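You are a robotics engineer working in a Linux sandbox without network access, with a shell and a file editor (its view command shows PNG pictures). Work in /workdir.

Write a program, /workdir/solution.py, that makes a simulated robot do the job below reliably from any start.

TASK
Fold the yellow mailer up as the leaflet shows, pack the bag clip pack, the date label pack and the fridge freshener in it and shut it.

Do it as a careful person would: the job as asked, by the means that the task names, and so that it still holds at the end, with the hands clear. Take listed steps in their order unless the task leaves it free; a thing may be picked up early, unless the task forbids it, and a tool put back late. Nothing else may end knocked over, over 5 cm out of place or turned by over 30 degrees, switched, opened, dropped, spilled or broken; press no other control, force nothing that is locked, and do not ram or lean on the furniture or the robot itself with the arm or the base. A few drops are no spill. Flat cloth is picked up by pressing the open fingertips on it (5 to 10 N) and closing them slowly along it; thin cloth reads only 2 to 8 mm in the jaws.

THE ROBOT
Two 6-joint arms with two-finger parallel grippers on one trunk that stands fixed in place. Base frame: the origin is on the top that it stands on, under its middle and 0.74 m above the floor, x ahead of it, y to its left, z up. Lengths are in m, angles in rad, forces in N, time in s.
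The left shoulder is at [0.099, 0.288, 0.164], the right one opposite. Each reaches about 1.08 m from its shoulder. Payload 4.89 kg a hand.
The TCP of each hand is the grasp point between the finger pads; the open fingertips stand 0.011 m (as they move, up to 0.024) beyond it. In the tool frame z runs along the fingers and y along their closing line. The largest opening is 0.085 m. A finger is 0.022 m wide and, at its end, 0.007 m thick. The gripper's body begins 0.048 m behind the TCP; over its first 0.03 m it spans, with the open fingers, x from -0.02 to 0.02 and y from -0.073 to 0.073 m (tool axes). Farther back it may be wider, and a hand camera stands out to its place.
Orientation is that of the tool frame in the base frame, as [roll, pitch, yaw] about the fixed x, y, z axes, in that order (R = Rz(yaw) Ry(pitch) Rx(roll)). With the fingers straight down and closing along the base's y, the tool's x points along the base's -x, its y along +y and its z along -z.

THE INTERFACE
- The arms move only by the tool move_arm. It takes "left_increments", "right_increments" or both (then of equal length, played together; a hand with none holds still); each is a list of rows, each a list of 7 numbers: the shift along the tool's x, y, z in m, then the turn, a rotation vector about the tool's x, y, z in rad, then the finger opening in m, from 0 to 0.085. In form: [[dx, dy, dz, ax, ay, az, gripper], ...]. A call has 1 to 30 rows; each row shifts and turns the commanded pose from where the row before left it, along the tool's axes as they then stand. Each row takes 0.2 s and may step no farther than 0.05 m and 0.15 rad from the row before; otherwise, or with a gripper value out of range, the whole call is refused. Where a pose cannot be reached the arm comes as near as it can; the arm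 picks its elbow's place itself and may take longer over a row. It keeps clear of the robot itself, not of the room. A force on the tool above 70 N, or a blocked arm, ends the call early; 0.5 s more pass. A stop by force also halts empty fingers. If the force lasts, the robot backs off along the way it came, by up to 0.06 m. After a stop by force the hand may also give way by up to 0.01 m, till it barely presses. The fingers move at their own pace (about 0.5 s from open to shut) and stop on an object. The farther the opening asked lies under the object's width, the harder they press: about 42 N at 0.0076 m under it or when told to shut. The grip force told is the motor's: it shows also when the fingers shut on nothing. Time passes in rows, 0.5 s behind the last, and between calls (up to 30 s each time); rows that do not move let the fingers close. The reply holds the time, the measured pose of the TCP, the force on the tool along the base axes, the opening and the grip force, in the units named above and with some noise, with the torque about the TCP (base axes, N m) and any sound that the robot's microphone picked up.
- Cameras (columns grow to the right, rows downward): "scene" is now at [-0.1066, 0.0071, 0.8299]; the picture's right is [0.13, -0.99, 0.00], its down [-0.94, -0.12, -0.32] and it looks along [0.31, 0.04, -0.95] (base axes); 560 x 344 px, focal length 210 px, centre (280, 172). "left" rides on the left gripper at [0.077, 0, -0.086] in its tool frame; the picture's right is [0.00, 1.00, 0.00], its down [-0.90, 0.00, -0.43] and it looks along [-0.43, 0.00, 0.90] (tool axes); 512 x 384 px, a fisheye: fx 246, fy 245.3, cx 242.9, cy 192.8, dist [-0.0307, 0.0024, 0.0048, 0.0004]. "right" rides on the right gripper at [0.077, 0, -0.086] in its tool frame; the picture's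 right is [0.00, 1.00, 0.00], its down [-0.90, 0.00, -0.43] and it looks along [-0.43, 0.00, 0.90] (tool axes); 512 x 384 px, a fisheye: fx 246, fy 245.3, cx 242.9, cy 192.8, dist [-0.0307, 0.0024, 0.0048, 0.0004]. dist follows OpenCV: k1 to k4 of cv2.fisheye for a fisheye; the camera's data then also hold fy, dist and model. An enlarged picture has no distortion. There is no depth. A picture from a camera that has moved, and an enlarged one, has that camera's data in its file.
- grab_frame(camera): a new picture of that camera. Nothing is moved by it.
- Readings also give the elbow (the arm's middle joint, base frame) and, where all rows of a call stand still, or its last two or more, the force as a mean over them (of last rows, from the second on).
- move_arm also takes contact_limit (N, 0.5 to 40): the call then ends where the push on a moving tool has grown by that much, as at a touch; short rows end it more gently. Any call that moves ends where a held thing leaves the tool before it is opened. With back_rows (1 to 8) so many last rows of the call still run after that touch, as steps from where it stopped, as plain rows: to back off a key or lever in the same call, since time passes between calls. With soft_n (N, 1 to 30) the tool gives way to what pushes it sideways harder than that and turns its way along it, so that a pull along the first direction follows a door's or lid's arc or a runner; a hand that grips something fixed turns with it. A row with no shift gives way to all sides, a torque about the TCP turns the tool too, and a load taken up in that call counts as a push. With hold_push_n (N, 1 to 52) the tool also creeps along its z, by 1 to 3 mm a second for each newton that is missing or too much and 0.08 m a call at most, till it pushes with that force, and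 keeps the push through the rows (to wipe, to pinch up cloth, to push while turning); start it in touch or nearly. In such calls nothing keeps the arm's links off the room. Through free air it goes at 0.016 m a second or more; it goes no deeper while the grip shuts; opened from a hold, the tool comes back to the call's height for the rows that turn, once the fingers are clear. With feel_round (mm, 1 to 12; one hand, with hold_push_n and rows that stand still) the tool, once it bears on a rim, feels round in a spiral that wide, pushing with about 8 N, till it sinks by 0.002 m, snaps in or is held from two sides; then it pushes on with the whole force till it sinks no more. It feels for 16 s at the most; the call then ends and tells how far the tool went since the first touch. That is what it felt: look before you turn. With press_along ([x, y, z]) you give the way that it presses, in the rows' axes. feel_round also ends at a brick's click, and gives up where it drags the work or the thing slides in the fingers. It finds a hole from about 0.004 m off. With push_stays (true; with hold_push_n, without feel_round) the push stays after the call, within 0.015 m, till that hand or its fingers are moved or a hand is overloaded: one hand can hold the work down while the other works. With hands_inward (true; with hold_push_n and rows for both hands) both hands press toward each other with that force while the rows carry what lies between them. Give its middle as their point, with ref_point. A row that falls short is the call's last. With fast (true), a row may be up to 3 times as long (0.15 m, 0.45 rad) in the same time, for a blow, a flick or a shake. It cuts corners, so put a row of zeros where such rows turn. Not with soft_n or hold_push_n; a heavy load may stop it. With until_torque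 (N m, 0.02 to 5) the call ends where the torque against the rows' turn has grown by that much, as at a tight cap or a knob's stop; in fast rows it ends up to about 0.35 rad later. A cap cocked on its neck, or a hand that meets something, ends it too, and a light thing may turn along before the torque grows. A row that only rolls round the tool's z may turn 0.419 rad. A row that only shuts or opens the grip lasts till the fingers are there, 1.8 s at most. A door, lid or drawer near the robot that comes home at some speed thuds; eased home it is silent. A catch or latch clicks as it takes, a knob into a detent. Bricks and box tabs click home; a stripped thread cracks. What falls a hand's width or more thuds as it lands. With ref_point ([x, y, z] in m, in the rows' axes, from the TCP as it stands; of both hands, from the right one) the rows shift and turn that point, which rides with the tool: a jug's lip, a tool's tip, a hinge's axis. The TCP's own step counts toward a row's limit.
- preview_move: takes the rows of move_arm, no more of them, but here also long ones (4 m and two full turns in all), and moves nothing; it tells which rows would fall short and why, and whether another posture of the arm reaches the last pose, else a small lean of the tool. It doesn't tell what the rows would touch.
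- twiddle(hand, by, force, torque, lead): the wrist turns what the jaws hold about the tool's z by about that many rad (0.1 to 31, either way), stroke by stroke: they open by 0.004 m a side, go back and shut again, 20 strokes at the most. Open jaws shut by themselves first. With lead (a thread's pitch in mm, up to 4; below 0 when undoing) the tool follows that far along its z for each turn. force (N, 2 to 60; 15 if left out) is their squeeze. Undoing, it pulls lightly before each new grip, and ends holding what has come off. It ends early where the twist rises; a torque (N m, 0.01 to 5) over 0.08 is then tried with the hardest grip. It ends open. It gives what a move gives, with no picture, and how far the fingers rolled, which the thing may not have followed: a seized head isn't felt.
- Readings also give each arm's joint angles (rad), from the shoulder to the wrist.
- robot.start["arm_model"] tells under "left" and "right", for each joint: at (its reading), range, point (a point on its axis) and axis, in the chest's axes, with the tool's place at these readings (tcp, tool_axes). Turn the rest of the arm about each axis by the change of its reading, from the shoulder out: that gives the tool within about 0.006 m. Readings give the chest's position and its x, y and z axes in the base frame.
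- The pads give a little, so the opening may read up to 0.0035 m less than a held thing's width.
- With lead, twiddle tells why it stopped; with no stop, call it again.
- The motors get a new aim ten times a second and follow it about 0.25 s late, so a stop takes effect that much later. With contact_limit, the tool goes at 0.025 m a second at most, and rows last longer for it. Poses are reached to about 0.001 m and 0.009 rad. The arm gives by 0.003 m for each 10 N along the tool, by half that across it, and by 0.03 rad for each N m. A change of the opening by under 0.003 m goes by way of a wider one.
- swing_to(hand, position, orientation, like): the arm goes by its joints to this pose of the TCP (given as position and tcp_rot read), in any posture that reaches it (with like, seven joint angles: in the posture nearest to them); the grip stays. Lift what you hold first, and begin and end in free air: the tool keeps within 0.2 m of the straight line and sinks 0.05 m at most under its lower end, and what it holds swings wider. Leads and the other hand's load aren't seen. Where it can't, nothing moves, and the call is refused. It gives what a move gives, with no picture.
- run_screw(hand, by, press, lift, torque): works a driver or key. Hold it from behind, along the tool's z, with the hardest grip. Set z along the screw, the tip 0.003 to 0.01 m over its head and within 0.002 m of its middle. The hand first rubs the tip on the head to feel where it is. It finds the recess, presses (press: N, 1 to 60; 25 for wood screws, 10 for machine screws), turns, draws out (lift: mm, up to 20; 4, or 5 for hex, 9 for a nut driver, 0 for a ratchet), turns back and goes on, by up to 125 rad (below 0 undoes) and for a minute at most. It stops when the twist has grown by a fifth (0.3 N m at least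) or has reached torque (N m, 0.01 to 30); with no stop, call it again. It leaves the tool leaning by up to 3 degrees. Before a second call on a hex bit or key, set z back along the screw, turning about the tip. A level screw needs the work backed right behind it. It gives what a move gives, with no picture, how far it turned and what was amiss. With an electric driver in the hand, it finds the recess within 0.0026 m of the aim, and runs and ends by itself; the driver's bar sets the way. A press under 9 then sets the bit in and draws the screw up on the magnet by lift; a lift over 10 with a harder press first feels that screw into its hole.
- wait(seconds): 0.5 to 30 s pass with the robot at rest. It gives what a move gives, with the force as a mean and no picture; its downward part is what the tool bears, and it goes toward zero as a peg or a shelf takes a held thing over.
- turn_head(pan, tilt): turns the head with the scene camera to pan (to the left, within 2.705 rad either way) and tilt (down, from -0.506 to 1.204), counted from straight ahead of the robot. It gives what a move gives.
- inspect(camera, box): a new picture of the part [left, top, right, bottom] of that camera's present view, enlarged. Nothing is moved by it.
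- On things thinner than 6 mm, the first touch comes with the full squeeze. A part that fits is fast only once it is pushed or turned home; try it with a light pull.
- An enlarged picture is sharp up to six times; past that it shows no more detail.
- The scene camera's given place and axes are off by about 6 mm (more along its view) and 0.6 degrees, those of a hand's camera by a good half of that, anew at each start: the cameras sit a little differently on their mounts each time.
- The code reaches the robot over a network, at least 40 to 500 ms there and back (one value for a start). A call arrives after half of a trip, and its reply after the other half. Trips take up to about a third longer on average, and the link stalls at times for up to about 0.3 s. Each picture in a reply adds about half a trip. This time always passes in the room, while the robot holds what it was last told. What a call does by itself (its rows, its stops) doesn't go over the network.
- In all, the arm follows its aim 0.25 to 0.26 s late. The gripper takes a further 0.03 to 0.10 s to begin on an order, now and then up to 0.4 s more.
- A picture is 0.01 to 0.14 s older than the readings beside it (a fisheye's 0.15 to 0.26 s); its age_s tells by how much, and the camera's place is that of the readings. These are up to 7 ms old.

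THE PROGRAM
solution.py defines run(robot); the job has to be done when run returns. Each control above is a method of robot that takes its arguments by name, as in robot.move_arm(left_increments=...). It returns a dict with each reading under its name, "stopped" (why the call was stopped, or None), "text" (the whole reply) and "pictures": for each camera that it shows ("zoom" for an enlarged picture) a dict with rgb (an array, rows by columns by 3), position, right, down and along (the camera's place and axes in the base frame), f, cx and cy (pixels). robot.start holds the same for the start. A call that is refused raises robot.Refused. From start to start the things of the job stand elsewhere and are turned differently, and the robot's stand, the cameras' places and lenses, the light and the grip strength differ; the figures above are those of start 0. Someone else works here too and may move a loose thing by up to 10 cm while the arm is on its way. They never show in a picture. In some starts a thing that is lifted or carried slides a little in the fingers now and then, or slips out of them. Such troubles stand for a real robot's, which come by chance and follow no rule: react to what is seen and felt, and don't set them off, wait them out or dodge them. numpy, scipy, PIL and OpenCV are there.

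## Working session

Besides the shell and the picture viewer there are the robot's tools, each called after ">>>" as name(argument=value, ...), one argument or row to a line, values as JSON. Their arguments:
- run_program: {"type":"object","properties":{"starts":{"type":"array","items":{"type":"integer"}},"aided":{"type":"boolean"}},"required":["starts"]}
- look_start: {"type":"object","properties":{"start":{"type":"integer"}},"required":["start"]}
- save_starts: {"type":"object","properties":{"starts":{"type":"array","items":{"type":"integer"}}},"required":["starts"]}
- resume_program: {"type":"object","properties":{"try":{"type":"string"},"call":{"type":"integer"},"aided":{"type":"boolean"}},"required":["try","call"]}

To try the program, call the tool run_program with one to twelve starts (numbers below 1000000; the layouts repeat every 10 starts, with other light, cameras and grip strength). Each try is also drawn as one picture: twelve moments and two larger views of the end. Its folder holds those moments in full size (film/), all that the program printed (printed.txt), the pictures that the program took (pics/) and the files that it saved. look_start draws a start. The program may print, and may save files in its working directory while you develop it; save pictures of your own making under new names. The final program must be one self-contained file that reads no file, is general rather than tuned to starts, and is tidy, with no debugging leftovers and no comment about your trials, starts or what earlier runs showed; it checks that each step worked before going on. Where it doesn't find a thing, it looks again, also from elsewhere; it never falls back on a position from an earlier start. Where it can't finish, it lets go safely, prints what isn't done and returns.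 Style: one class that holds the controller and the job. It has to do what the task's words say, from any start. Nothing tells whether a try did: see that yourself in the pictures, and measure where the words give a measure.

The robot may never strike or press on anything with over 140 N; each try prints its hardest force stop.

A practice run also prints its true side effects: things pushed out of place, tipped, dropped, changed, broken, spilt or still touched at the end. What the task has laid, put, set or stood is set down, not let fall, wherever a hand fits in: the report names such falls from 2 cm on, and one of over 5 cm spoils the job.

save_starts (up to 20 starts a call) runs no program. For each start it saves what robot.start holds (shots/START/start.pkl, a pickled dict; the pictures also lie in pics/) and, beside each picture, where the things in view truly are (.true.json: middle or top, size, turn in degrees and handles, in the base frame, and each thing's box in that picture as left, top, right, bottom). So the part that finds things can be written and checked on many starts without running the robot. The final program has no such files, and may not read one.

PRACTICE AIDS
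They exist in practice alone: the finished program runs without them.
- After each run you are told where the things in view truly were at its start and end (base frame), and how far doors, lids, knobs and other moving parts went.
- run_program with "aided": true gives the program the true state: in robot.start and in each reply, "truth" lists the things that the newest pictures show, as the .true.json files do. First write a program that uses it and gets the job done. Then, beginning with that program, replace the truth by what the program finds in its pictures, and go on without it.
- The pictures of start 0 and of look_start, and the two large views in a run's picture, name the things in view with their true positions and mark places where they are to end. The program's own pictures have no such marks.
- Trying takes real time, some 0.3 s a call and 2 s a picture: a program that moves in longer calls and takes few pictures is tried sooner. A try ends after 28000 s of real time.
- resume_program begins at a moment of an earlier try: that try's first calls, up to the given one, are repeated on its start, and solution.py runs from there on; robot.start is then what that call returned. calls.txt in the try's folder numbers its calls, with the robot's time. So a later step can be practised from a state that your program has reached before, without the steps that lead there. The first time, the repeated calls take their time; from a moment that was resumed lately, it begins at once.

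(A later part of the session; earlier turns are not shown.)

View /workdir/pics/a.png

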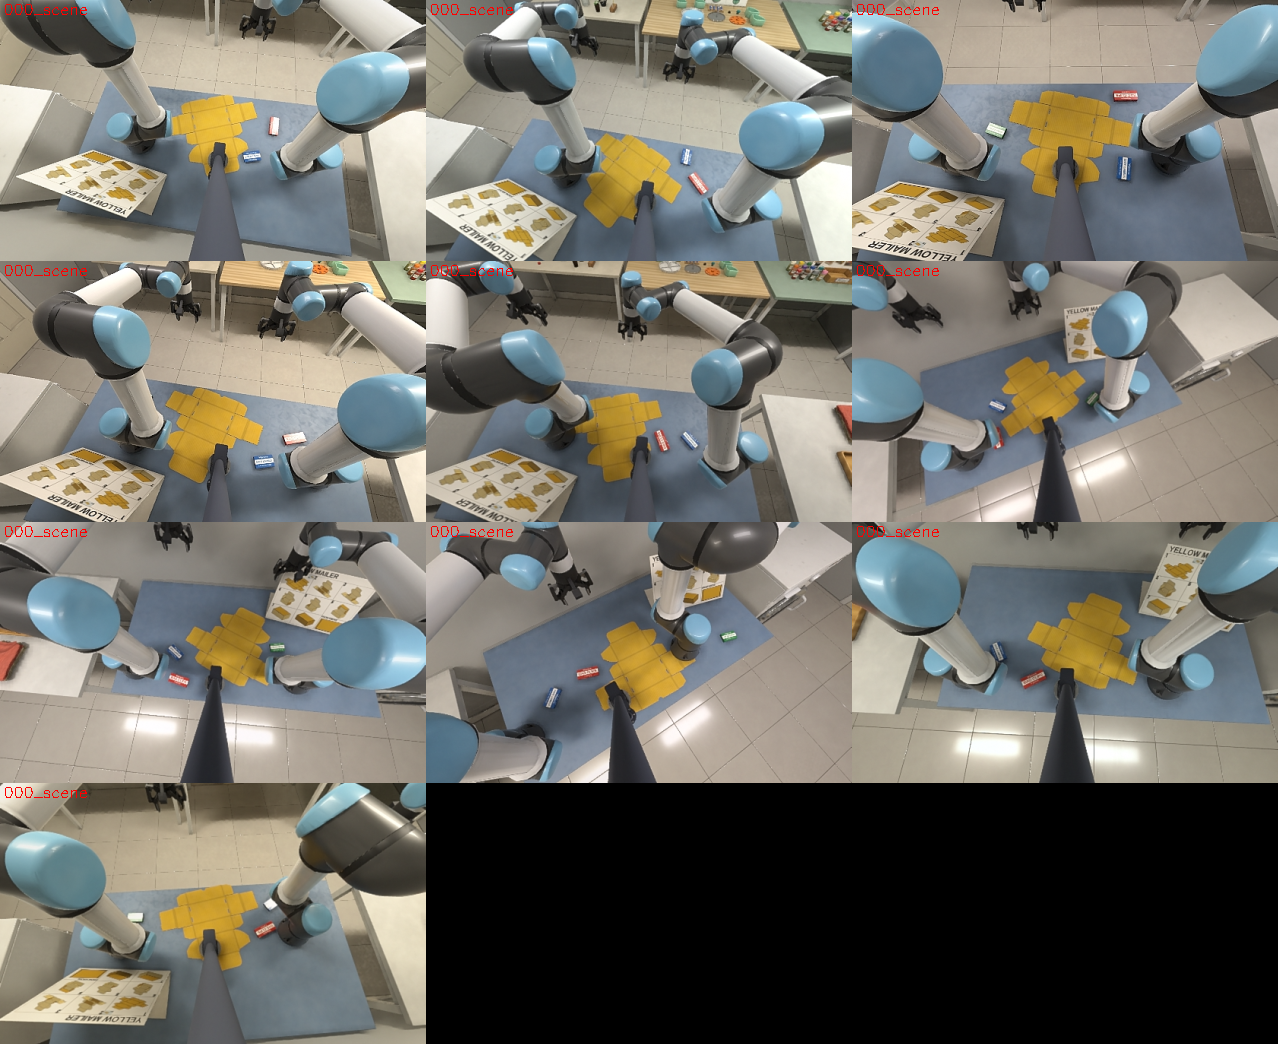

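```bash
cd /workdir && wc -l src/*.py dev/*.py && cat src/00_head.py src/05_paths.py
```

```text
   257 src/00_head.py
   108 src/05_paths.py
   238 src/10_motion.py
   258 src/20_packs.py
   192 src/30_fold.py
   195 src/40_sides.py
    69 src/50_lid.py
    34 dev/ana1.py
    95 dev/base.py
    17 dev/cam.py
   100 dev/dbg.py
    38 dev/dry.py
     4 dev/ed.py
    16 dev/f10.py
    13 dev/f11.py
    21 dev/f12.py
     6 dev/f13.py
    13 dev/f14.py
    24 dev/f15.py
    18 dev/f16.py
    22 dev/f3.py
    15 dev/f4.py
    10 dev/f5.py
    20 dev/f6.py
     8 dev/f7.py
    19 dev/f8.py
    12 dev/f9.py
    73 dev/feas.py
    41 dev/feas2.py
    56 dev/kin.py
    44 dev/lib.py
    12 dev/mont.py
    10 dev/room.py
    19 dev/t1.py
    12 dev/tab.py
  2089 total
"""Fold a roll-end mailer, pack three small packs in it and shut it, with two arms.

Hand poses are those of the shut fingertips. The mailer's own axes start in the middle of its
floor: x runs to its right side wall, y to its lid, z up. Angles of creases are in degrees.
"""
import re

import cv2
import numpy as np
from scipy.spatial import cKDTree
from scipy.spatial.transform import Rotation

HANDS = ("left", "right")
OTHER = {"left": "right", "right": "left"}
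X, Y, UP = np.eye(3)

# Gripper: the shut tips lie TIP beyond the TCP; PAD is half their size along the tool's x and y.
TIP = 0.0243
PAD = (0.011, 0.0075)
STIFFNESS = 3600.0
SCOOP_OPENING = 0.05

# Right arm (the left one is its mirror image): shoulder, link lengths and joint ranges.
SHOULDER = np.array([0.06, -0.42, 0.164])
BASES = np.array([SHOULDER, SHOULDER * (1, -1, 1)])
UPPER, FORE, WRIST_1, WRIST_2, FLANGE = 0.425, 0.392, 0.134, 0.100, 0.242
JOINT_LOW = np.array([-2.967, -1.658, 0.25, -1.152, 0.30, -3.054])
JOINT_HIGH = np.array([2.967, 1.955, 2.862, 4.765, 2.84, 3.054])
LINK_RADII = np.array([0.065, 0.06, 0.05, 0.055, 0.038, 0.04, 0.04, 0.04, 0.04, 0.018, 0.012, 0.012, 0.022])
SELF_MARGIN = np.array([[0.04 if 5 <= j <= 7 and i <= 2 else 0.03 if j >= 8 and i <= 4 else -1.0
                         for j in range(13)] for i in range(13)])
OTHER_MARGIN = np.array([[0.03 if min(i, j) <= 2 else 0.02 if min(i, j) <= 4 else 0.008 for j in range(13)] for i in range(13)])
MAST = (np.array([[0, 0, 0.05], [-0.09, 0, 0.11], [0.0, 0, 0.12]]),
        np.array([[0, 0, 0.06], [0.045, 0, 0.11], [-0.13, 0, 0.8]]), np.array([0.05, 0.028, 0.024]))

# The blank: thickness, and the distances of its creases and edges from the middle of the floor.
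CARD = 0.003
HALF_X, HALF_Y, WALL = 0.103, 0.0565, 0.073
WALL_TOP, INNER, SIDE_END = 0.1762, 0.183, 0.2535
EAR, EAR_END, WING, WING_END = 0.100, 0.151, 0.092, 0.155
LID, FLAP, FLAP_END = 0.1296, 0.2389, 0.305

# Card springs back by nearly half, so front and back wall are pushed through these angles to stay upright.
OVERFOLD = (128, 133, 138, 142, 146, 150, 153, 156, 158, 158)

# The packs: length, width and height.
PACKS = {"date label pack": (0.085, 0.050, 0.016), "fridge freshener": (0.075, 0.045, 0.017),
         "bag clip pack": (0.100, 0.045, 0.018)}

# Places (x, y, turn) of the mailer at which both arms can do the steps, with its lid away from the robot.
FOR_WALLS, FOR_RIGHT, FOR_LEFT, FOR_LID = np.array([(0.195, 0.152, -90), (0.275, 0.145, -90), (0.275, -0.145, -90), (0.235, 0, -90)])


def blank_panels():
    """Name: (parent, point of its crease, way from the crease into the panel, outline lying flat)."""
    def strip(x0, x1, y0, y1):
        return [(x0, y0), (x1, y0), (x1, y1), (x0, y1)]

    corner = [(0.065 + 0.022 * np.cos(a), FLAP_END - 0.022 + 0.022 * np.sin(a)) for a in np.radians([0, 30, 60, 90])]
    panels = {
        "floor": (None, None, None, strip(-HALF_X, HALF_X, -HALF_Y, HALF_Y)),
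        "front": ("floor", (0, -HALF_Y), (0, -1), strip(-EAR, EAR, -LID, -HALF_Y)),
        "back": ("floor", (0, HALF_Y), (0, 1), strip(-EAR, EAR, HALF_Y, LID)),
        "lid": ("back", (0, LID), (0, 1), strip(-WING, WING, LID, FLAP)),
        "flap": ("lid", (0, FLAP), (0, 1),
                 [(0.087, FLAP)] + corner + [(-x, y) for x, y in corner[::-1]] + [(-0.087, FLAP)]),
    }
    ear = [(EAR, 0.0595), (EAR_END, 0.0595), (EAR_END, 0.111), (0.127, 0.125), (EAR, 0.127)]
    wing = [(WING, 0.131), (0.112, 0.138), (0.135, 0.155), (WING_END, 0.179), (WING_END, 0.209), (WING, 0.231)]
    inner = [(INNER, -0.0535), (SIDE_END, -0.051), (SIDE_END, 0.051), (INNER, 0.0535)]
    for side in (1, -1):
        for name, parent, crease, outline in (
                ("outer", "floor", HALF_X, strip(HALF_X, WALL_TOP, -0.058, 0.058)),
                ("top", ("outer", side), WALL_TOP, strip(WALL_TOP, INNER, -0.0535, 0.0535)),
                ("inner", ("top", side), INNER, inner),
                ("front ear", "front", EAR, [(x, -y) for x, y in ear]),
                ("back ear", "back", EAR, ear),
                ("wing", "lid", WING, wing)):
            panels[name, side] = (parent, (side * crease, 0), (side, 0), [(side * x, y) for x, y in outline])
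    return panels


PANELS = blank_panels()


class Failed(Exception):
    """A step that did not work."""


def unit(v):
    v = np.asarray(v, float)
    return v / np.linalg.norm(v)


def cross(a, b):
    return np.array([a[1] * b[2] - a[2] * b[1], a[2] * b[0] - a[0] * b[2], a[0] * b[1] - a[1] * b[0]])


def turn(axis, degrees):
    return Rotation.from_rotvec(np.radians(degrees) * np.asarray(axis, float)).as_matrix()


def heading(degrees):
    return np.array([np.cos(np.radians(degrees)), np.sin(np.radians(degrees)), 0.0])


def axes(z, x):
    """Tool axes from the way of the fingers and, roughly, the side that the camera is on."""
    z = unit(z)
    x = unit(np.asarray(x, float) - z * np.dot(x, z))
    return np.column_stack([x, cross(z, x), z])


def leaning(toward, degrees, camera):
    """Fingers down and the camera on one side; then the hand leans over toward another."""
    return turn(unit(cross(UP, toward)), degrees) @ axes(-UP, camera)


def tip_on(point, normal, tool):
    """Where the shut tips are when their edge or corner touches a face at this point."""
    return point + sum(half * np.tanh(8 * normal @ tool[:, i]) * tool[:, i] for i, half in enumerate(PAD))


def tips_short(opening):
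    """How far the tips stand back from their shut place as the jaws open."""
    return 0.0567 - np.sqrt(0.057 ** 2 - (opening / 2 - 0.006) ** 2)


def joints_for(hand, tip, tool):
    """The six joint angles for a pose, elbow up, or None."""
    mirror = np.array([1, -1 if hand == "left" else 1, 1])
    z, x = tool[:, 2] * mirror, tool[:, 0] * mirror
    wrist = tip * mirror - (FLANGE + TIP) * z - SHOULDER
    radius = np.hypot(wrist[0], wrist[1])
    if radius <= WRIST_1 + 0.01:
        return None
    pan = (np.arctan2(wrist[1], wrist[0]) - np.arcsin(WRIST_1 / radius) + np.pi) % (2 * np.pi) - np.pi
    out = np.array([np.cos(pan), np.sin(pan), 0])
    normal = cross(UP, out)
    link = unit(cross(z, normal) + 1e-9)
    end = wrist - WRIST_2 * link
    reach, height = end @ out, end[2]
    bend = (reach ** 2 + height ** 2 - UPPER ** 2 - FORE ** 2) / (2 * UPPER * FORE)
    if abs(bend) >= 1:
        return None
    elbow = np.arccos(bend)
    lift = np.arctan2(reach, height) - np.arctan2(FORE * np.sin(elbow), UPPER + FORE * bend)
    first = JOINT_LOW[3] - 0.18
    pitch = (lift + elbow + np.pi / 2 - np.arctan2(link @ out, link[2]) - first) % (2 * np.pi) + first
    return np.array([pan, lift, elbow, pitch, np.arccos(np.clip(z @ normal, -1, 1)),
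                     np.arctan2(-x @ cross(z, link), -x @ link)])


def arm_at(hand, q, opening=0.0, loaded=False):
    """The pose of the tips at these joint angles, and the arm as capsules (ends, ends, radii)."""
    out = np.array([np.cos(q[0]), np.sin(q[0]), 0])
    n = cross(UP, out)
    upper, fore, link = (np.sin(a) * out + np.cos(a) * UP for a in (q[1], q[1] + q[2], q[1] + q[2] - q[3] + np.pi / 2))
    elbow = SHOULDER + UPPER * upper
    joint = elbow + FORE * fore
    wrist = joint + WRIST_1 * n + WRIST_2 * link
    z = np.sin(q[4]) * cross(n, link) + np.cos(q[4]) * n
    x = -np.cos(q[5]) * link - np.sin(q[5]) * cross(z, link)
    y, tcp, half = cross(z, x), wrist + FLANGE * z, opening / 2
    knuckle = (0.05 + 0.3 * half) * y
    ends = np.array([
        (SHOULDER - 0.164 * UP, SHOULDER + 0.02 * UP), (SHOULDER + 0.038 * n, SHOULDER + 0.158 * n),
        (SHOULDER + 0.138 * n, SHOULDER + 0.138 * n + 0.4 * upper), (elbow + 0.027 * n, elbow + 0.147 * n),
        (elbow + 0.007 * n, joint + 0.007 * n), (joint - 0.006 * n, joint + 0.134 * n),
        (wrist - 0.12 * link, wrist), (wrist - 0.02 * z, wrist + 0.07 * z), (wrist + 0.07 * z, tcp - 0.09 * z),
        (tcp - 0.07 * z - knuckle, tcp - 0.07 * z + knuckle),
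        (tcp + 0.012 * z + (half + 0.002) * y, tcp - 0.035 * z + (half + 0.018) * y),
        (tcp + 0.012 * z - (half + 0.002) * y, tcp - 0.035 * z - (half + 0.018) * y),
        (tcp - 0.10 * z + 0.04 * x, tcp - 0.10 * z + 0.08 * x)])
    if loaded:
        ends[10:12] = [(edge - 0.045 * x, edge + 0.045 * x) for edge in ends[10:12, 0]]
    mirror = np.array([1, -1 if hand == "left" else 1, 1])
    ends, z, x = ends * mirror, z * mirror, x * mirror
    return tcp * mirror + TIP * z, np.column_stack([x, cross(z, x), z]), (ends[:, 0], ends[:, 1], LINK_RADII)


def joint_distance(a, b):
    return np.linalg.norm((a - b) * (0.6, 0.6, 0.5, 0.3, 0.25, 0.1))


def way_length(way):
    return sum(joint_distance(a, b) for a, b in zip(way, way[1:]))


def capsule_gaps(one, two):
    u, v = (one[1] - one[0])[:, None], (two[1] - two[0])[None]
    w = one[0][:, None] - two[0][None]
    uu, vv, uv, uw, vw = ((a * b).sum(-1) for a, b in ((u, u), (v, v), (u, v), (u, w), (v, w)))
    s = np.clip((uv * vw - uw * vv) / np.maximum(uu * vv - uv * uv, 1e-12), 0, 1)
    t = np.clip((uv * s + vw) / vv, 0, 1)
    s = np.clip((uv * t - uw) / uu, 0, 1)
    return np.linalg.norm(w + u * s[..., None] - v * t[..., None], axis=-1) - one[2][:, None] - two[2][None]


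def point_gap(capsules, points):
    start, end, radius = capsules
    way = end - start
    length = (way * way).sum(1)
    along = points @ way.T - (start * way).sum(1)
    share = np.clip(along / length, 0, 1)
    square = (points ** 2).sum(1)[:, None] - 2 * points @ start.T + (start ** 2).sum(1) - share * (2 * along - share * length)
    return (np.sqrt(np.maximum(square.min(0), 0)) - radius).min()


def panel_frames(place, creases):
    """For each panel the turn and shift that take it from the flat blank's middle plane to the base frame."""
    frames = {"floor": (turn(UP, place[2]), np.array([place[0], place[1], CARD / 2]))}
    for name, (parent, point, way, _) in list(PANELS.items())[1:]:
        rotation, shift = frames[parent]
        point, fold = np.array([*point, 0.0]), turn((way[1], -way[0], 0), creases[name])
        frames[name] = (rotation @ fold, shift + rotation @ (point - fold @ point))
    return frames


def outline_points(outline, step):
    corners = np.array(outline, float)
    return np.concatenate([np.linspace(a, b, int(np.linalg.norm(b - a) / step) + 1, endpoint=False)
                           for a, b in zip(corners, np.roll(corners, -1, 0))])


def panel_points(outline):
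    rim = outline_points(outline, 0.014)
    middle = rim.mean(0)
    flat = np.concatenate([rim, middle + 0.6 * (rim[::2] - middle), middle + 0.25 * (rim[::5] - middle)])
    return np.column_stack([flat, np.zeros(len(flat))])


PANEL_POINTS = {name: panel_points(panel[3]) for name, panel in PANELS.items()}
FLAT = dict.fromkeys(list(PANELS)[1:], 0.0)
FLAT_POINTS = np.concatenate(list(PANEL_POINTS.values()))


def placed(points, place):
    return points @ turn(UP, place[2]).T + (place[0], place[1], 0)


def nearest(one, two):
    """The least distance, seen from above, between two sets of points."""
    return cKDTree(two[:, :2]).query(one[:, :2])[0].min() if len(two) else 1.0


def pack_points(name, place):
    length, width, height = PACKS[name]
    grid = np.meshgrid(np.linspace(-length, length, 6) / 2, np.linspace(-width, width, 3) / 2, [height])
    return placed(np.reshape(grid, (3, -1)).T, place)


def route_between(*places):
    """Places of the mailer in small steps from one to the next."""
    legs = [np.linspace(a, b, int(np.abs((b - a) / (0.012, 0.012, 4)).max()) + 1, endpoint=False)
            for a, b in zip(places, places[1:])]
    return np.concatenate(legs + [places[-1:]])


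def on_panel(hinge, out, angle, radius, tool):
    """The tips touching the underside of a panel that has been raised by angle from the way out."""
    a = np.radians(angle)
    along, under = np.cos(a) * out + np.sin(a) * UP, np.sin(a) * out - np.cos(a) * UP
    return tip_on(hinge + CARD / 2 * (UP + under) + radius * along, under, tool)


def overfold_radius(angle):
    """Where to push a wall that is folded far over: sliding toward the crease, friction keeps the blank from moving."""
    return np.interp(angle, (124, 160), (0.066, 0.052))


def on_edge(hinge, out, angle, length, tool, overlap=0.0):
    """The side of the fingers against the free edge of a panel, with the tips reaching past it by overlap."""
    a = np.radians(angle)
    along, under = np.cos(a) * out + np.sin(a) * UP, np.sin(a) * out - np.cos(a) * UP
    across = unit(out - tool[:, 2] * (out @ tool[:, 2]))
    width = sum(half * abs(across @ tool[:, i]) for i, half in enumerate(PAD))
    return hinge + CARD / 2 * (UP + under) + length * along + width * across + overlap * tool[:, 2]


def pad_at(point, out, tool, opening):
    """The open hand with the end of its outer finger's pad at a point."""
    across = np.sign(tool[:, 1] @ out) * tool[:, 1]
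    return point - opening / 2 * across + tips_short(opening) * tool[:, 2], tool, opening


def pad_on_edge(hinge, out, angle, length, tool, opening=SCOOP_OPENING, overlap=0.0):
    """The open hand with the pad of its outer finger against the free edge of a panel."""
    a = np.radians(angle)
    along, under = np.cos(a) * out + np.sin(a) * UP, np.sin(a) * out - np.cos(a) * UP
    return pad_at(hinge + CARD / 2 * (UP + under) + length * along + overlap * tool[:, 2], out, tool, opening)


def roll_path(side, start):
    """The open hand stands a side wall up with its inner finger and rolls the inner wall over, up to the ears."""
    out, path = side * X, []
    tool = leaning(out, 15, -Y)
    for angle in np.append(np.arange(start, 85, 10), 90):
        a = np.radians(angle)
        touch = HALF_X * out + 0.122 * (np.cos(a) * out + np.sin(a) * UP) + 0.013 * out
        path.append(pad_at(touch, -out, tool, 0.065))
    for angle in np.arange(15, 121, 15):
        a, lean = np.radians(angle), np.interp(angle, (100, 150), (15, 0))
        crease = HALF_X * out + (WALL + CARD / 2) * UP + (INNER - WALL_TOP) * (np.cos(a / 2) * UP - np.sin(a / 2) * out)
        face = np.cos(a) * out + np.sin(a) * UP
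        touch = crease + 0.045 * (np.cos(a) * UP - np.sin(a) * out) + CARD / 2 * face
        touch += out * np.interp(angle, (15, 60, 90, 105), (0.012, 0.0075, 0.004, 0))
        apart = (HALF_X + 0.003 - touch @ out) / np.cos(np.radians(lean)) if angle > 90 else 0.065
        path.append(pad_at(touch, -out, turn(X, 18 * angle / 120) @ leaning(out, lean, -Y), apart))
    return path


def ear_path(side, end, wall_angle, top):
    """Round an ear of the front (end -1) or back (end 1) wall, pushing it low down and near its tip."""
    path, height, tilt = [], 0.021, np.radians(wall_angle)
    for angle in np.linspace(-25, top, 25):
        a = np.radians(angle)
        along, normal = np.array([side * np.cos(a), -end * np.sin(a), 0]), np.array([side * np.sin(a), end * np.cos(a), 0])
        swing = np.interp(angle, (-25, 30, 125), (-3, 8, -35)) if end > 0 else np.clip(angle - 110, -10, 5)
        toward = heading(swing) * (side, 1, 1)
        tool = leaning(toward, 46, toward) if end > 0 else leaning(toward, 35, heading(swing - np.interp(angle, (-10, 80), (0, 90))) * (side, 1, 1))
        point = np.array([side * EAR, end * (HALF_Y + height / np.tan(tilt)), 0]) + 0.037 * along + CARD / 2 * normal
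        tip = tip_on(point, normal, tool)
        path.append((np.array([tip[0], tip[1], 0.015]), tool))
    return [(path[0][0] + 0.028 * end * Y, path[0][1])] + path


def outer_face(creases, panel, x, y):
    """A point of the flat blank on the outer face of a panel, that face's normal, and where the blank's y now points."""
    rotation, shift = panel_frames((0, 0, 0), creases)[panel]
    return rotation @ (x, y, -CARD / 2) + shift, -rotation[:, 2], rotation[:, 1]


def wing_path(side, creases, top):
    """Round a wing of the standing lid with the shut fingers, till it lies nearly on the lid."""
    path = []
    for angle in np.linspace(-22, top, 26):
        gives = np.interp(angle, (0, 45, 90, 170), (0, 8, 0, -10))
        point, normal, along = outer_face({**creases, ("wing", side): angle, "lid": creases["lid"] + gives},
                                          ("wing", side), side * (WING + 0.046), LID + 0.062)
        tool = axes(-along - np.interp(angle, (0, 60), (0.4, 0.55)) * normal, -Y)
        path.append((tip_on(point, normal, tool), tool))
    return path


def flap_path(creases, camera):
    """The tuck flap between the fingers, turned forward about its crease while the lid leans back."""
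    path = []
    for angle in np.linspace(0, 105, 16):
        point, normal, along = outer_face({**creases, "flap": angle, "lid": creases["lid"] - 0.15 * angle}, "flap", 0, FLAP + 0.03)
        path.append((point - CARD / 2 * normal, axes(-along, camera)))
    return path


def closing_path(creases, camera):
    """The front finger of the open hand brings the lid down by its flap and tucks that in; the rear one presses it home."""
    path, opening, start = [], 0.044, 180 - creases["back"] - creases["lid"]
    for rise in (*np.linspace(start, 50, 12, endpoint=False), *range(50, -1, -2)):
        shape = {**creases, "lid": 180 - creases["back"] - rise, "flap": np.interp(rise, (32, 50, 75), (108, 92, creases["flap"] + 8))}
        tool = leaning(Y, np.interp(rise, (0, 14, 24, 32, 50, 110), (14, 4, -22, -22, -8, 40)), camera)
        by_flap = pad_at(outer_face(shape, "flap", 0, FLAP + 0.028)[0], -Y, tool, opening)
        by_lid = pad_at(outer_face(shape, "lid", 0, FLAP - 0.028)[0], Y, tool, opening)
        share = np.interp(rise, (24, 32), (1, 0))
        path.append((share * by_lid[0] + (1 - share) * by_flap[0], tool, opening))
    return path
```

```bash
cd /workdir && cat src/10_motion.py
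```

```text
class MailerJob:
    """The controller of both arms, and the job."""

    def __init__(self, robot):
        self.robot = robot
        self.reply = robot.start
        self.random = np.random.default_rng(0)
        self.aim = {hand: self.measured(hand) for hand in HANDS}
        self.opening = {hand: min(0.085, self.reply[hand + "_gripper_width"]) for hand in HANDS}
        self.place = np.zeros(3)
        self.creases = dict(FLAT)
        self.packs = {}
        self.carried = None
        self.clicks = 0
        self.room = np.zeros((0, 3))
        self.table = None

    # ---- Moving ----

    def measured(self, hand):
        tool = Rotation.from_euler("xyz", self.reply[hand + "_tcp_rot"]).as_matrix()
        return np.array(self.reply[hand + "_position"]) + TIP * tool[:, 2], tool

    def force(self, hand):
        return np.array(self.reply[hand + "_wrist_force"])

    def at(self, tip, tool, opening=0.0):
        """A pose given in the mailer's axes, in the base frame."""
        rotation = turn(UP, self.place[2])
        return rotation @ tip + (self.place[0], self.place[1], 0), rotation @ tool, opening

    def rows(self, hand, poses, step):
        """The rows of move_arm that lead through these poses, each with the number of the pose that it leads to."""
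        (tip, tool), rows = self.aim[hand], []
        for number, (goal, goal_tool, opening) in enumerate(poses):
            spin = Rotation.from_matrix(tool.T @ goal_tool).as_rotvec()
            count = int(max(np.linalg.norm(goal - tip) / step, np.linalg.norm(spin) / 0.145)) + 1
            shift, roll = (goal - tip) / count, Rotation.from_rotvec(spin / count).as_matrix()
            for _ in range(count):
                rows.append([*(tool.T @ shift + TIP * (UP - roll[:, 2])), *(spin / count), opening, number])
                tool = tool @ roll
            tip, tool = goal, goal_tool
        return rows

    def move(self, paths, step=0.045, goes_on=3, **options):
        """Lead one hand or both through their poses. Returns why the move ended early, if it did."""
        rows = {hand: self.rows(hand, poses, step) for hand, poses in paths.items()}
        pressing = {hand: self.force(hand)[2] for hand in HANDS if hand not in paths and self.force(hand)[2] > 15}
        count = max(len(own) for own in rows.values())
        for own in rows.values():
            own += [[0.0] * 6 + own[-1][6:]] * (count - len(own))
        trouble, first = None, 0
        for first in range(0, count, 30):
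            given = {hand + "_increments": np.array(own[first:first + 30])[:, :7].tolist() for hand, own in rows.items()}
            self.reply = self.robot.move_arm(**given, **options)
            self.clicks += self.reply["text"].partition("heard:")[2].partition("\n")[0].count("click")
            trouble = self.reply["stopped"] or ("out of reach" if "out of reach" in self.reply["text"] else None)
            if trouble:
                break
        for hand, poses in paths.items():
            self.aim[hand], self.opening[hand] = poses[-1][:2], poses[-1][2]
            if trouble or "hold_push_n" in options or np.linalg.norm(self.force(hand)) < 1.8:
                self.take_aim(hand)
        if trouble and len(paths) == 1:
            self.take_aim(OTHER[hand])
        if trouble and "held thing left" in trouble and goes_on and not self.carried:
            # Card that springs off the fingers stops the arms as a lost load would.
            row = min(count - 1, first + int(re.search(r"row (\d+)", trouble + " row 1")[1]) - 1)
            for hand, newtons in pressing.items():
                self.bear_down(hand, newtons)
            return self.move({hand: poses[rows[hand][row][7]:] for hand, poses in paths.items()}, step, goes_on - 1, **options)
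        if not trouble and not options and goes_on and max(np.linalg.norm(self.aim[hand][0] - poses[-1][0]) for hand, poses in paths.items()) > 0.004:
            return self.move({hand: poses[-1:] for hand, poses in paths.items()}, step, 0)
        return trouble

    def take_aim(self, hand):
        """Work out where the arm is told to be from where it is and what it bears."""
        (tip, tool), force = self.measured(hand), self.force(hand)
        if np.linalg.norm(force) > 2.5:
            tip = tip - 0.00015 * (force + tool[:, 2] * (force @ tool[:, 2]))
        self.aim[hand] = (tip, tool)

    def go_both(self, paths, **options):
        trouble = self.move(paths, **options)
        if trouble:
            raise Failed(f"a move was stopped: {trouble}")

    def go(self, hand, *poses, **options):
        self.go_both({hand: poses}, **options)

    def shifted(self, hand, shift, opening=None):
        tip, tool = self.aim[hand]
        return tip + shift, tool, self.opening[hand] if opening is None else opening

    # ---- Finding a free way ----

    def obstacles(self, lowest=0.006, packs=True):
        """Points on the mailer where it is higher than lowest, on the packs and on the fixed things."""
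        points = np.concatenate([PANEL_POINTS[name] @ rotation.T + shift
                                 for name, (rotation, shift) in panel_frames(self.place, self.creases).items()])
        lying = [pack_points(*pack) for pack in self.packs.items() if packs]
        return np.concatenate([points[points[:, 2] > lowest], self.room, *lying, [[0, 0, 0]]])

    def arm(self, hand, pose=None):
        """The capsules of an arm, at a pose or where it is now."""
        if pose is None:
            return arm_at(hand, np.delete(self.reply[hand + "_joint angles"], 2), self.opening[hand])[2]
        return arm_at(hand, joints_for(hand, *pose[:2]), pose[2])[2]

    def clearances(self, hand, q, opening, other, points):
        """Room to spare: in the joints, to the arm itself, the mast, the other arm, the things and the table."""
        if q is None:
            return np.full(6, -1.0)
        arm = arm_at(hand, q, opening, self.carried == hand)[2]
        moving = tuple(part[2:] for part in arm)
        reach = UPPER * np.sin(q[1]) + FORE * np.sin(q[1] + q[2]) + WRIST_2 * np.cos(q[1] + q[2] - q[3])
        return np.array([min(0.2 * (np.minimum(q - JOINT_LOW, JOINT_HIGH - q).min() - 0.05), reach - 0.09),
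                         (capsule_gaps(arm, arm) - SELF_MARGIN).min(), capsule_gaps(arm, MAST).min(),
                         (capsule_gaps(arm, other) - OTHER_MARGIN).min(), point_gap(moving, points),
                         (np.minimum(moving[0][:, 2], moving[1][:, 2]) - moving[2]).min()])

    def room_for(self, hand, poses, other=None):
        """The least room that an arm has on these poses, not counting the mailer and the packs."""
        other = other or self.arm(OTHER[hand])
        points = np.concatenate([self.room, [[0, 0, 0]]])
        joints = [joints_for(hand, tip, tool) for tip, tool, _ in poses]
        if any(q is None for q in joints) or np.abs(np.diff(joints + joints[-1:], axis=0)).max() > 2.5:
            return -1.0
        return min(self.clearances(hand, q, pose[2], other, points)[:5].min() for q, pose in zip(joints, poses))

    def plan(self, hand, pose):
        """Joint angles that lead to a pose without touching anything."""
        start, goal = joints_for(hand, *self.aim[hand]), joints_for(hand, *pose[:2])
        if start is None or goal is None:
            raise Failed(f"the {hand} hand cannot reach its place")
        scene = (max(pose[2], self.opening[hand]), self.arm(OTHER[hand]), self.obstacles())
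        wanted = np.array([0.0, 0.006, 0.012, 0.03, 0.025, 0.035])
        ends = [(q, np.minimum(self.clearances(hand, q, *scene) - 0.002, wanted)) for q in (start, goal)]
        known = {}

        def free(q):
            needed = np.min([least + 0.12 * max(0, joint_distance(q, end) - 0.03) for end, least in ends] + [wanted], axis=0)
            return np.all(self.clearances(hand, q, *scene) >= needed)

        def joined(a, b):
            key, count = (*a, *b), int(joint_distance(a, b) / 0.015) + 1
            if key not in known:
                known[key] = free(b) and all(free(a + (b - a) * (i + 1) / count) for i in self.random.permutation(count - 1))
            return known[key]

        def raised(q, height, upright):
            tip, tool, _ = arm_at(hand, q)
            if upright:
                tip, tool = tip - 0.1 * tool[:, 2] * (1, 1, 0), axes(-UP, tool[:, 0] - tool[2, 0] * np.sign(tool[2, 2]) * tool[:, 2])
            higher = joints_for(hand, np.array([tip[0], tip[1], max(height, tip[2])]), tool)
            return q if higher is None or abs(higher[5] - q[5]) > 1.5 else higher

        over = [[start, raised(start, height, first), raised(goal, height, second), goal]
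                for height in (0.12, 0.2, 0.3, 0.38) for first in (False, True) for second in (False, True)]
        for x, y, z in ((0.30, 0.22, 0.33), (0.36, 0.33, 0.33)):
            aside = joints_for(hand, np.array([x, y if hand == "left" else -y, z]), axes(-UP, -X))
            aside[5] = (start[5] + goal[5]) / 2
            over += [[start, raised(start, first, False), aside, raised(goal, second, False), goal]
                     for first in (0.12, 0.25) for second in (0.12, 0.25)]
        for way in [[start, goal]] + sorted(over, key=way_length):
            if all(joined(a, b) for a, b in zip(way, way[1:])):
                return self.shortened(way, joined)
        ways = [way for way in (self.search(hand, start, goal, joined) for _ in range(3)) if way]
        if not ways:
            raise Failed(f"there is no free way for the {hand} hand")
        return min((self.shortened(way, joined) for way in ways), key=way_length)

    def search(self, hand, start, goal, joined):
        """Grow two trees of free ways till they meet."""
        trees = [[[start]], [[goal]]]
        for attempt in range(300):
            own, other = trees[attempt % 2], trees[1 - attempt % 2]
            kind, near = self.random.random(), own[self.random.integers(len(own))][-1]
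            if kind < 0.3:
                sample = joints_for(hand, self.random.uniform((0.2, -0.5, 0.15), (0.45, 0.5, 0.5)), axes(-UP, -X))
                if sample is not None:
                    sample[5] = start[5] + (goal[5] - start[5]) * self.random.random()
            elif kind < 0.7:
                tip, tool, _ = arm_at(hand, near)
                sample = joints_for(hand, tip + self.random.normal((0, 0, 0.08), 0.05), tool)
            else:
                sample = start + (goal - start) * self.random.random(6) + self.random.normal(0, 0.4, 6)
            if sample is None:
                continue
            branch = min(own, key=lambda way: joint_distance(way[-1], sample))
            if joined(branch[-1], sample):
                own.append(branch + [sample])
                for twig in sorted(other, key=lambda way: joint_distance(way[-1], sample))[:2]:
                    if joined(sample, twig[-1]):
                        return (own[-1] + twig[::-1])[::-1 if attempt % 2 else 1]
        return None

    def shortened(self, way, joined):
        for _ in range(20 * (len(way) > 2)):
            i, j = sorted(self.random.integers(len(way) - 1, size=2))
            a, b = (way[k] + (way[k + 1] - way[k]) * self.random.random() for k in (i, j))
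            if i < j and joined(a, b):
                way = way[:i + 1] + [a, b] + way[j + 1:]
        return way

    def travel(self, hand, pose):
        """Go to a pose through free air, and ease into it."""
        way = self.plan(hand, pose)
        dense = np.concatenate([np.linspace(a, b, int(np.abs(b - a).max() / 0.02) + 1, endpoint=False)
                                for a, b in zip(way, way[1:])] + [way[-1:]])
        places = [arm_at(hand, q)[:2] for q in dense]
        cost = np.cumsum([0] + [max(np.linalg.norm(b[0] - a[0]) / 0.036,
                                    Rotation.from_matrix(a[1].T @ b[1]).magnitude() / 0.115)
                                for a, b in zip(places, places[1:])])
        marks = [*np.arange(0.5, cost[-1] - 0.9, 1.0), max(0, cost[-1] - 0.6), max(0, cost[-1] - 0.15)]
        poses = [(*places[i], pose[2]) for i in np.searchsorted(cost, marks)]
        self.go(hand, *poses, pose, pose)

    def make_way(self, hand, wait=None):
        """Send the other hand to where it waits."""
        wait = wait or self.rest_poses(OTHER[hand])[0]
        if np.linalg.norm(wait[0] - self.aim[OTHER[hand]][0]) > 0.02:
            if capsule_gaps(self.arm(OTHER[hand], wait), self.arm(hand)).min() < 0.03:
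                self.travel(hand, self.rest_poses(hand)[0])
            self.travel(OTHER[hand], wait)

    def approach(self, poses):
        """Bring both hands to their poses, the one first whose place is free."""
        def gap(hand):
            return capsule_gaps(self.arm(hand, poses[hand]), self.arm(OTHER[hand])).min()

        first = max(HANDS, key=gap)
        if gap(first) < 0.03:
            self.make_way(first)
        for hand in (first, OTHER[first]):
            self.travel(hand, poses[hand])
```

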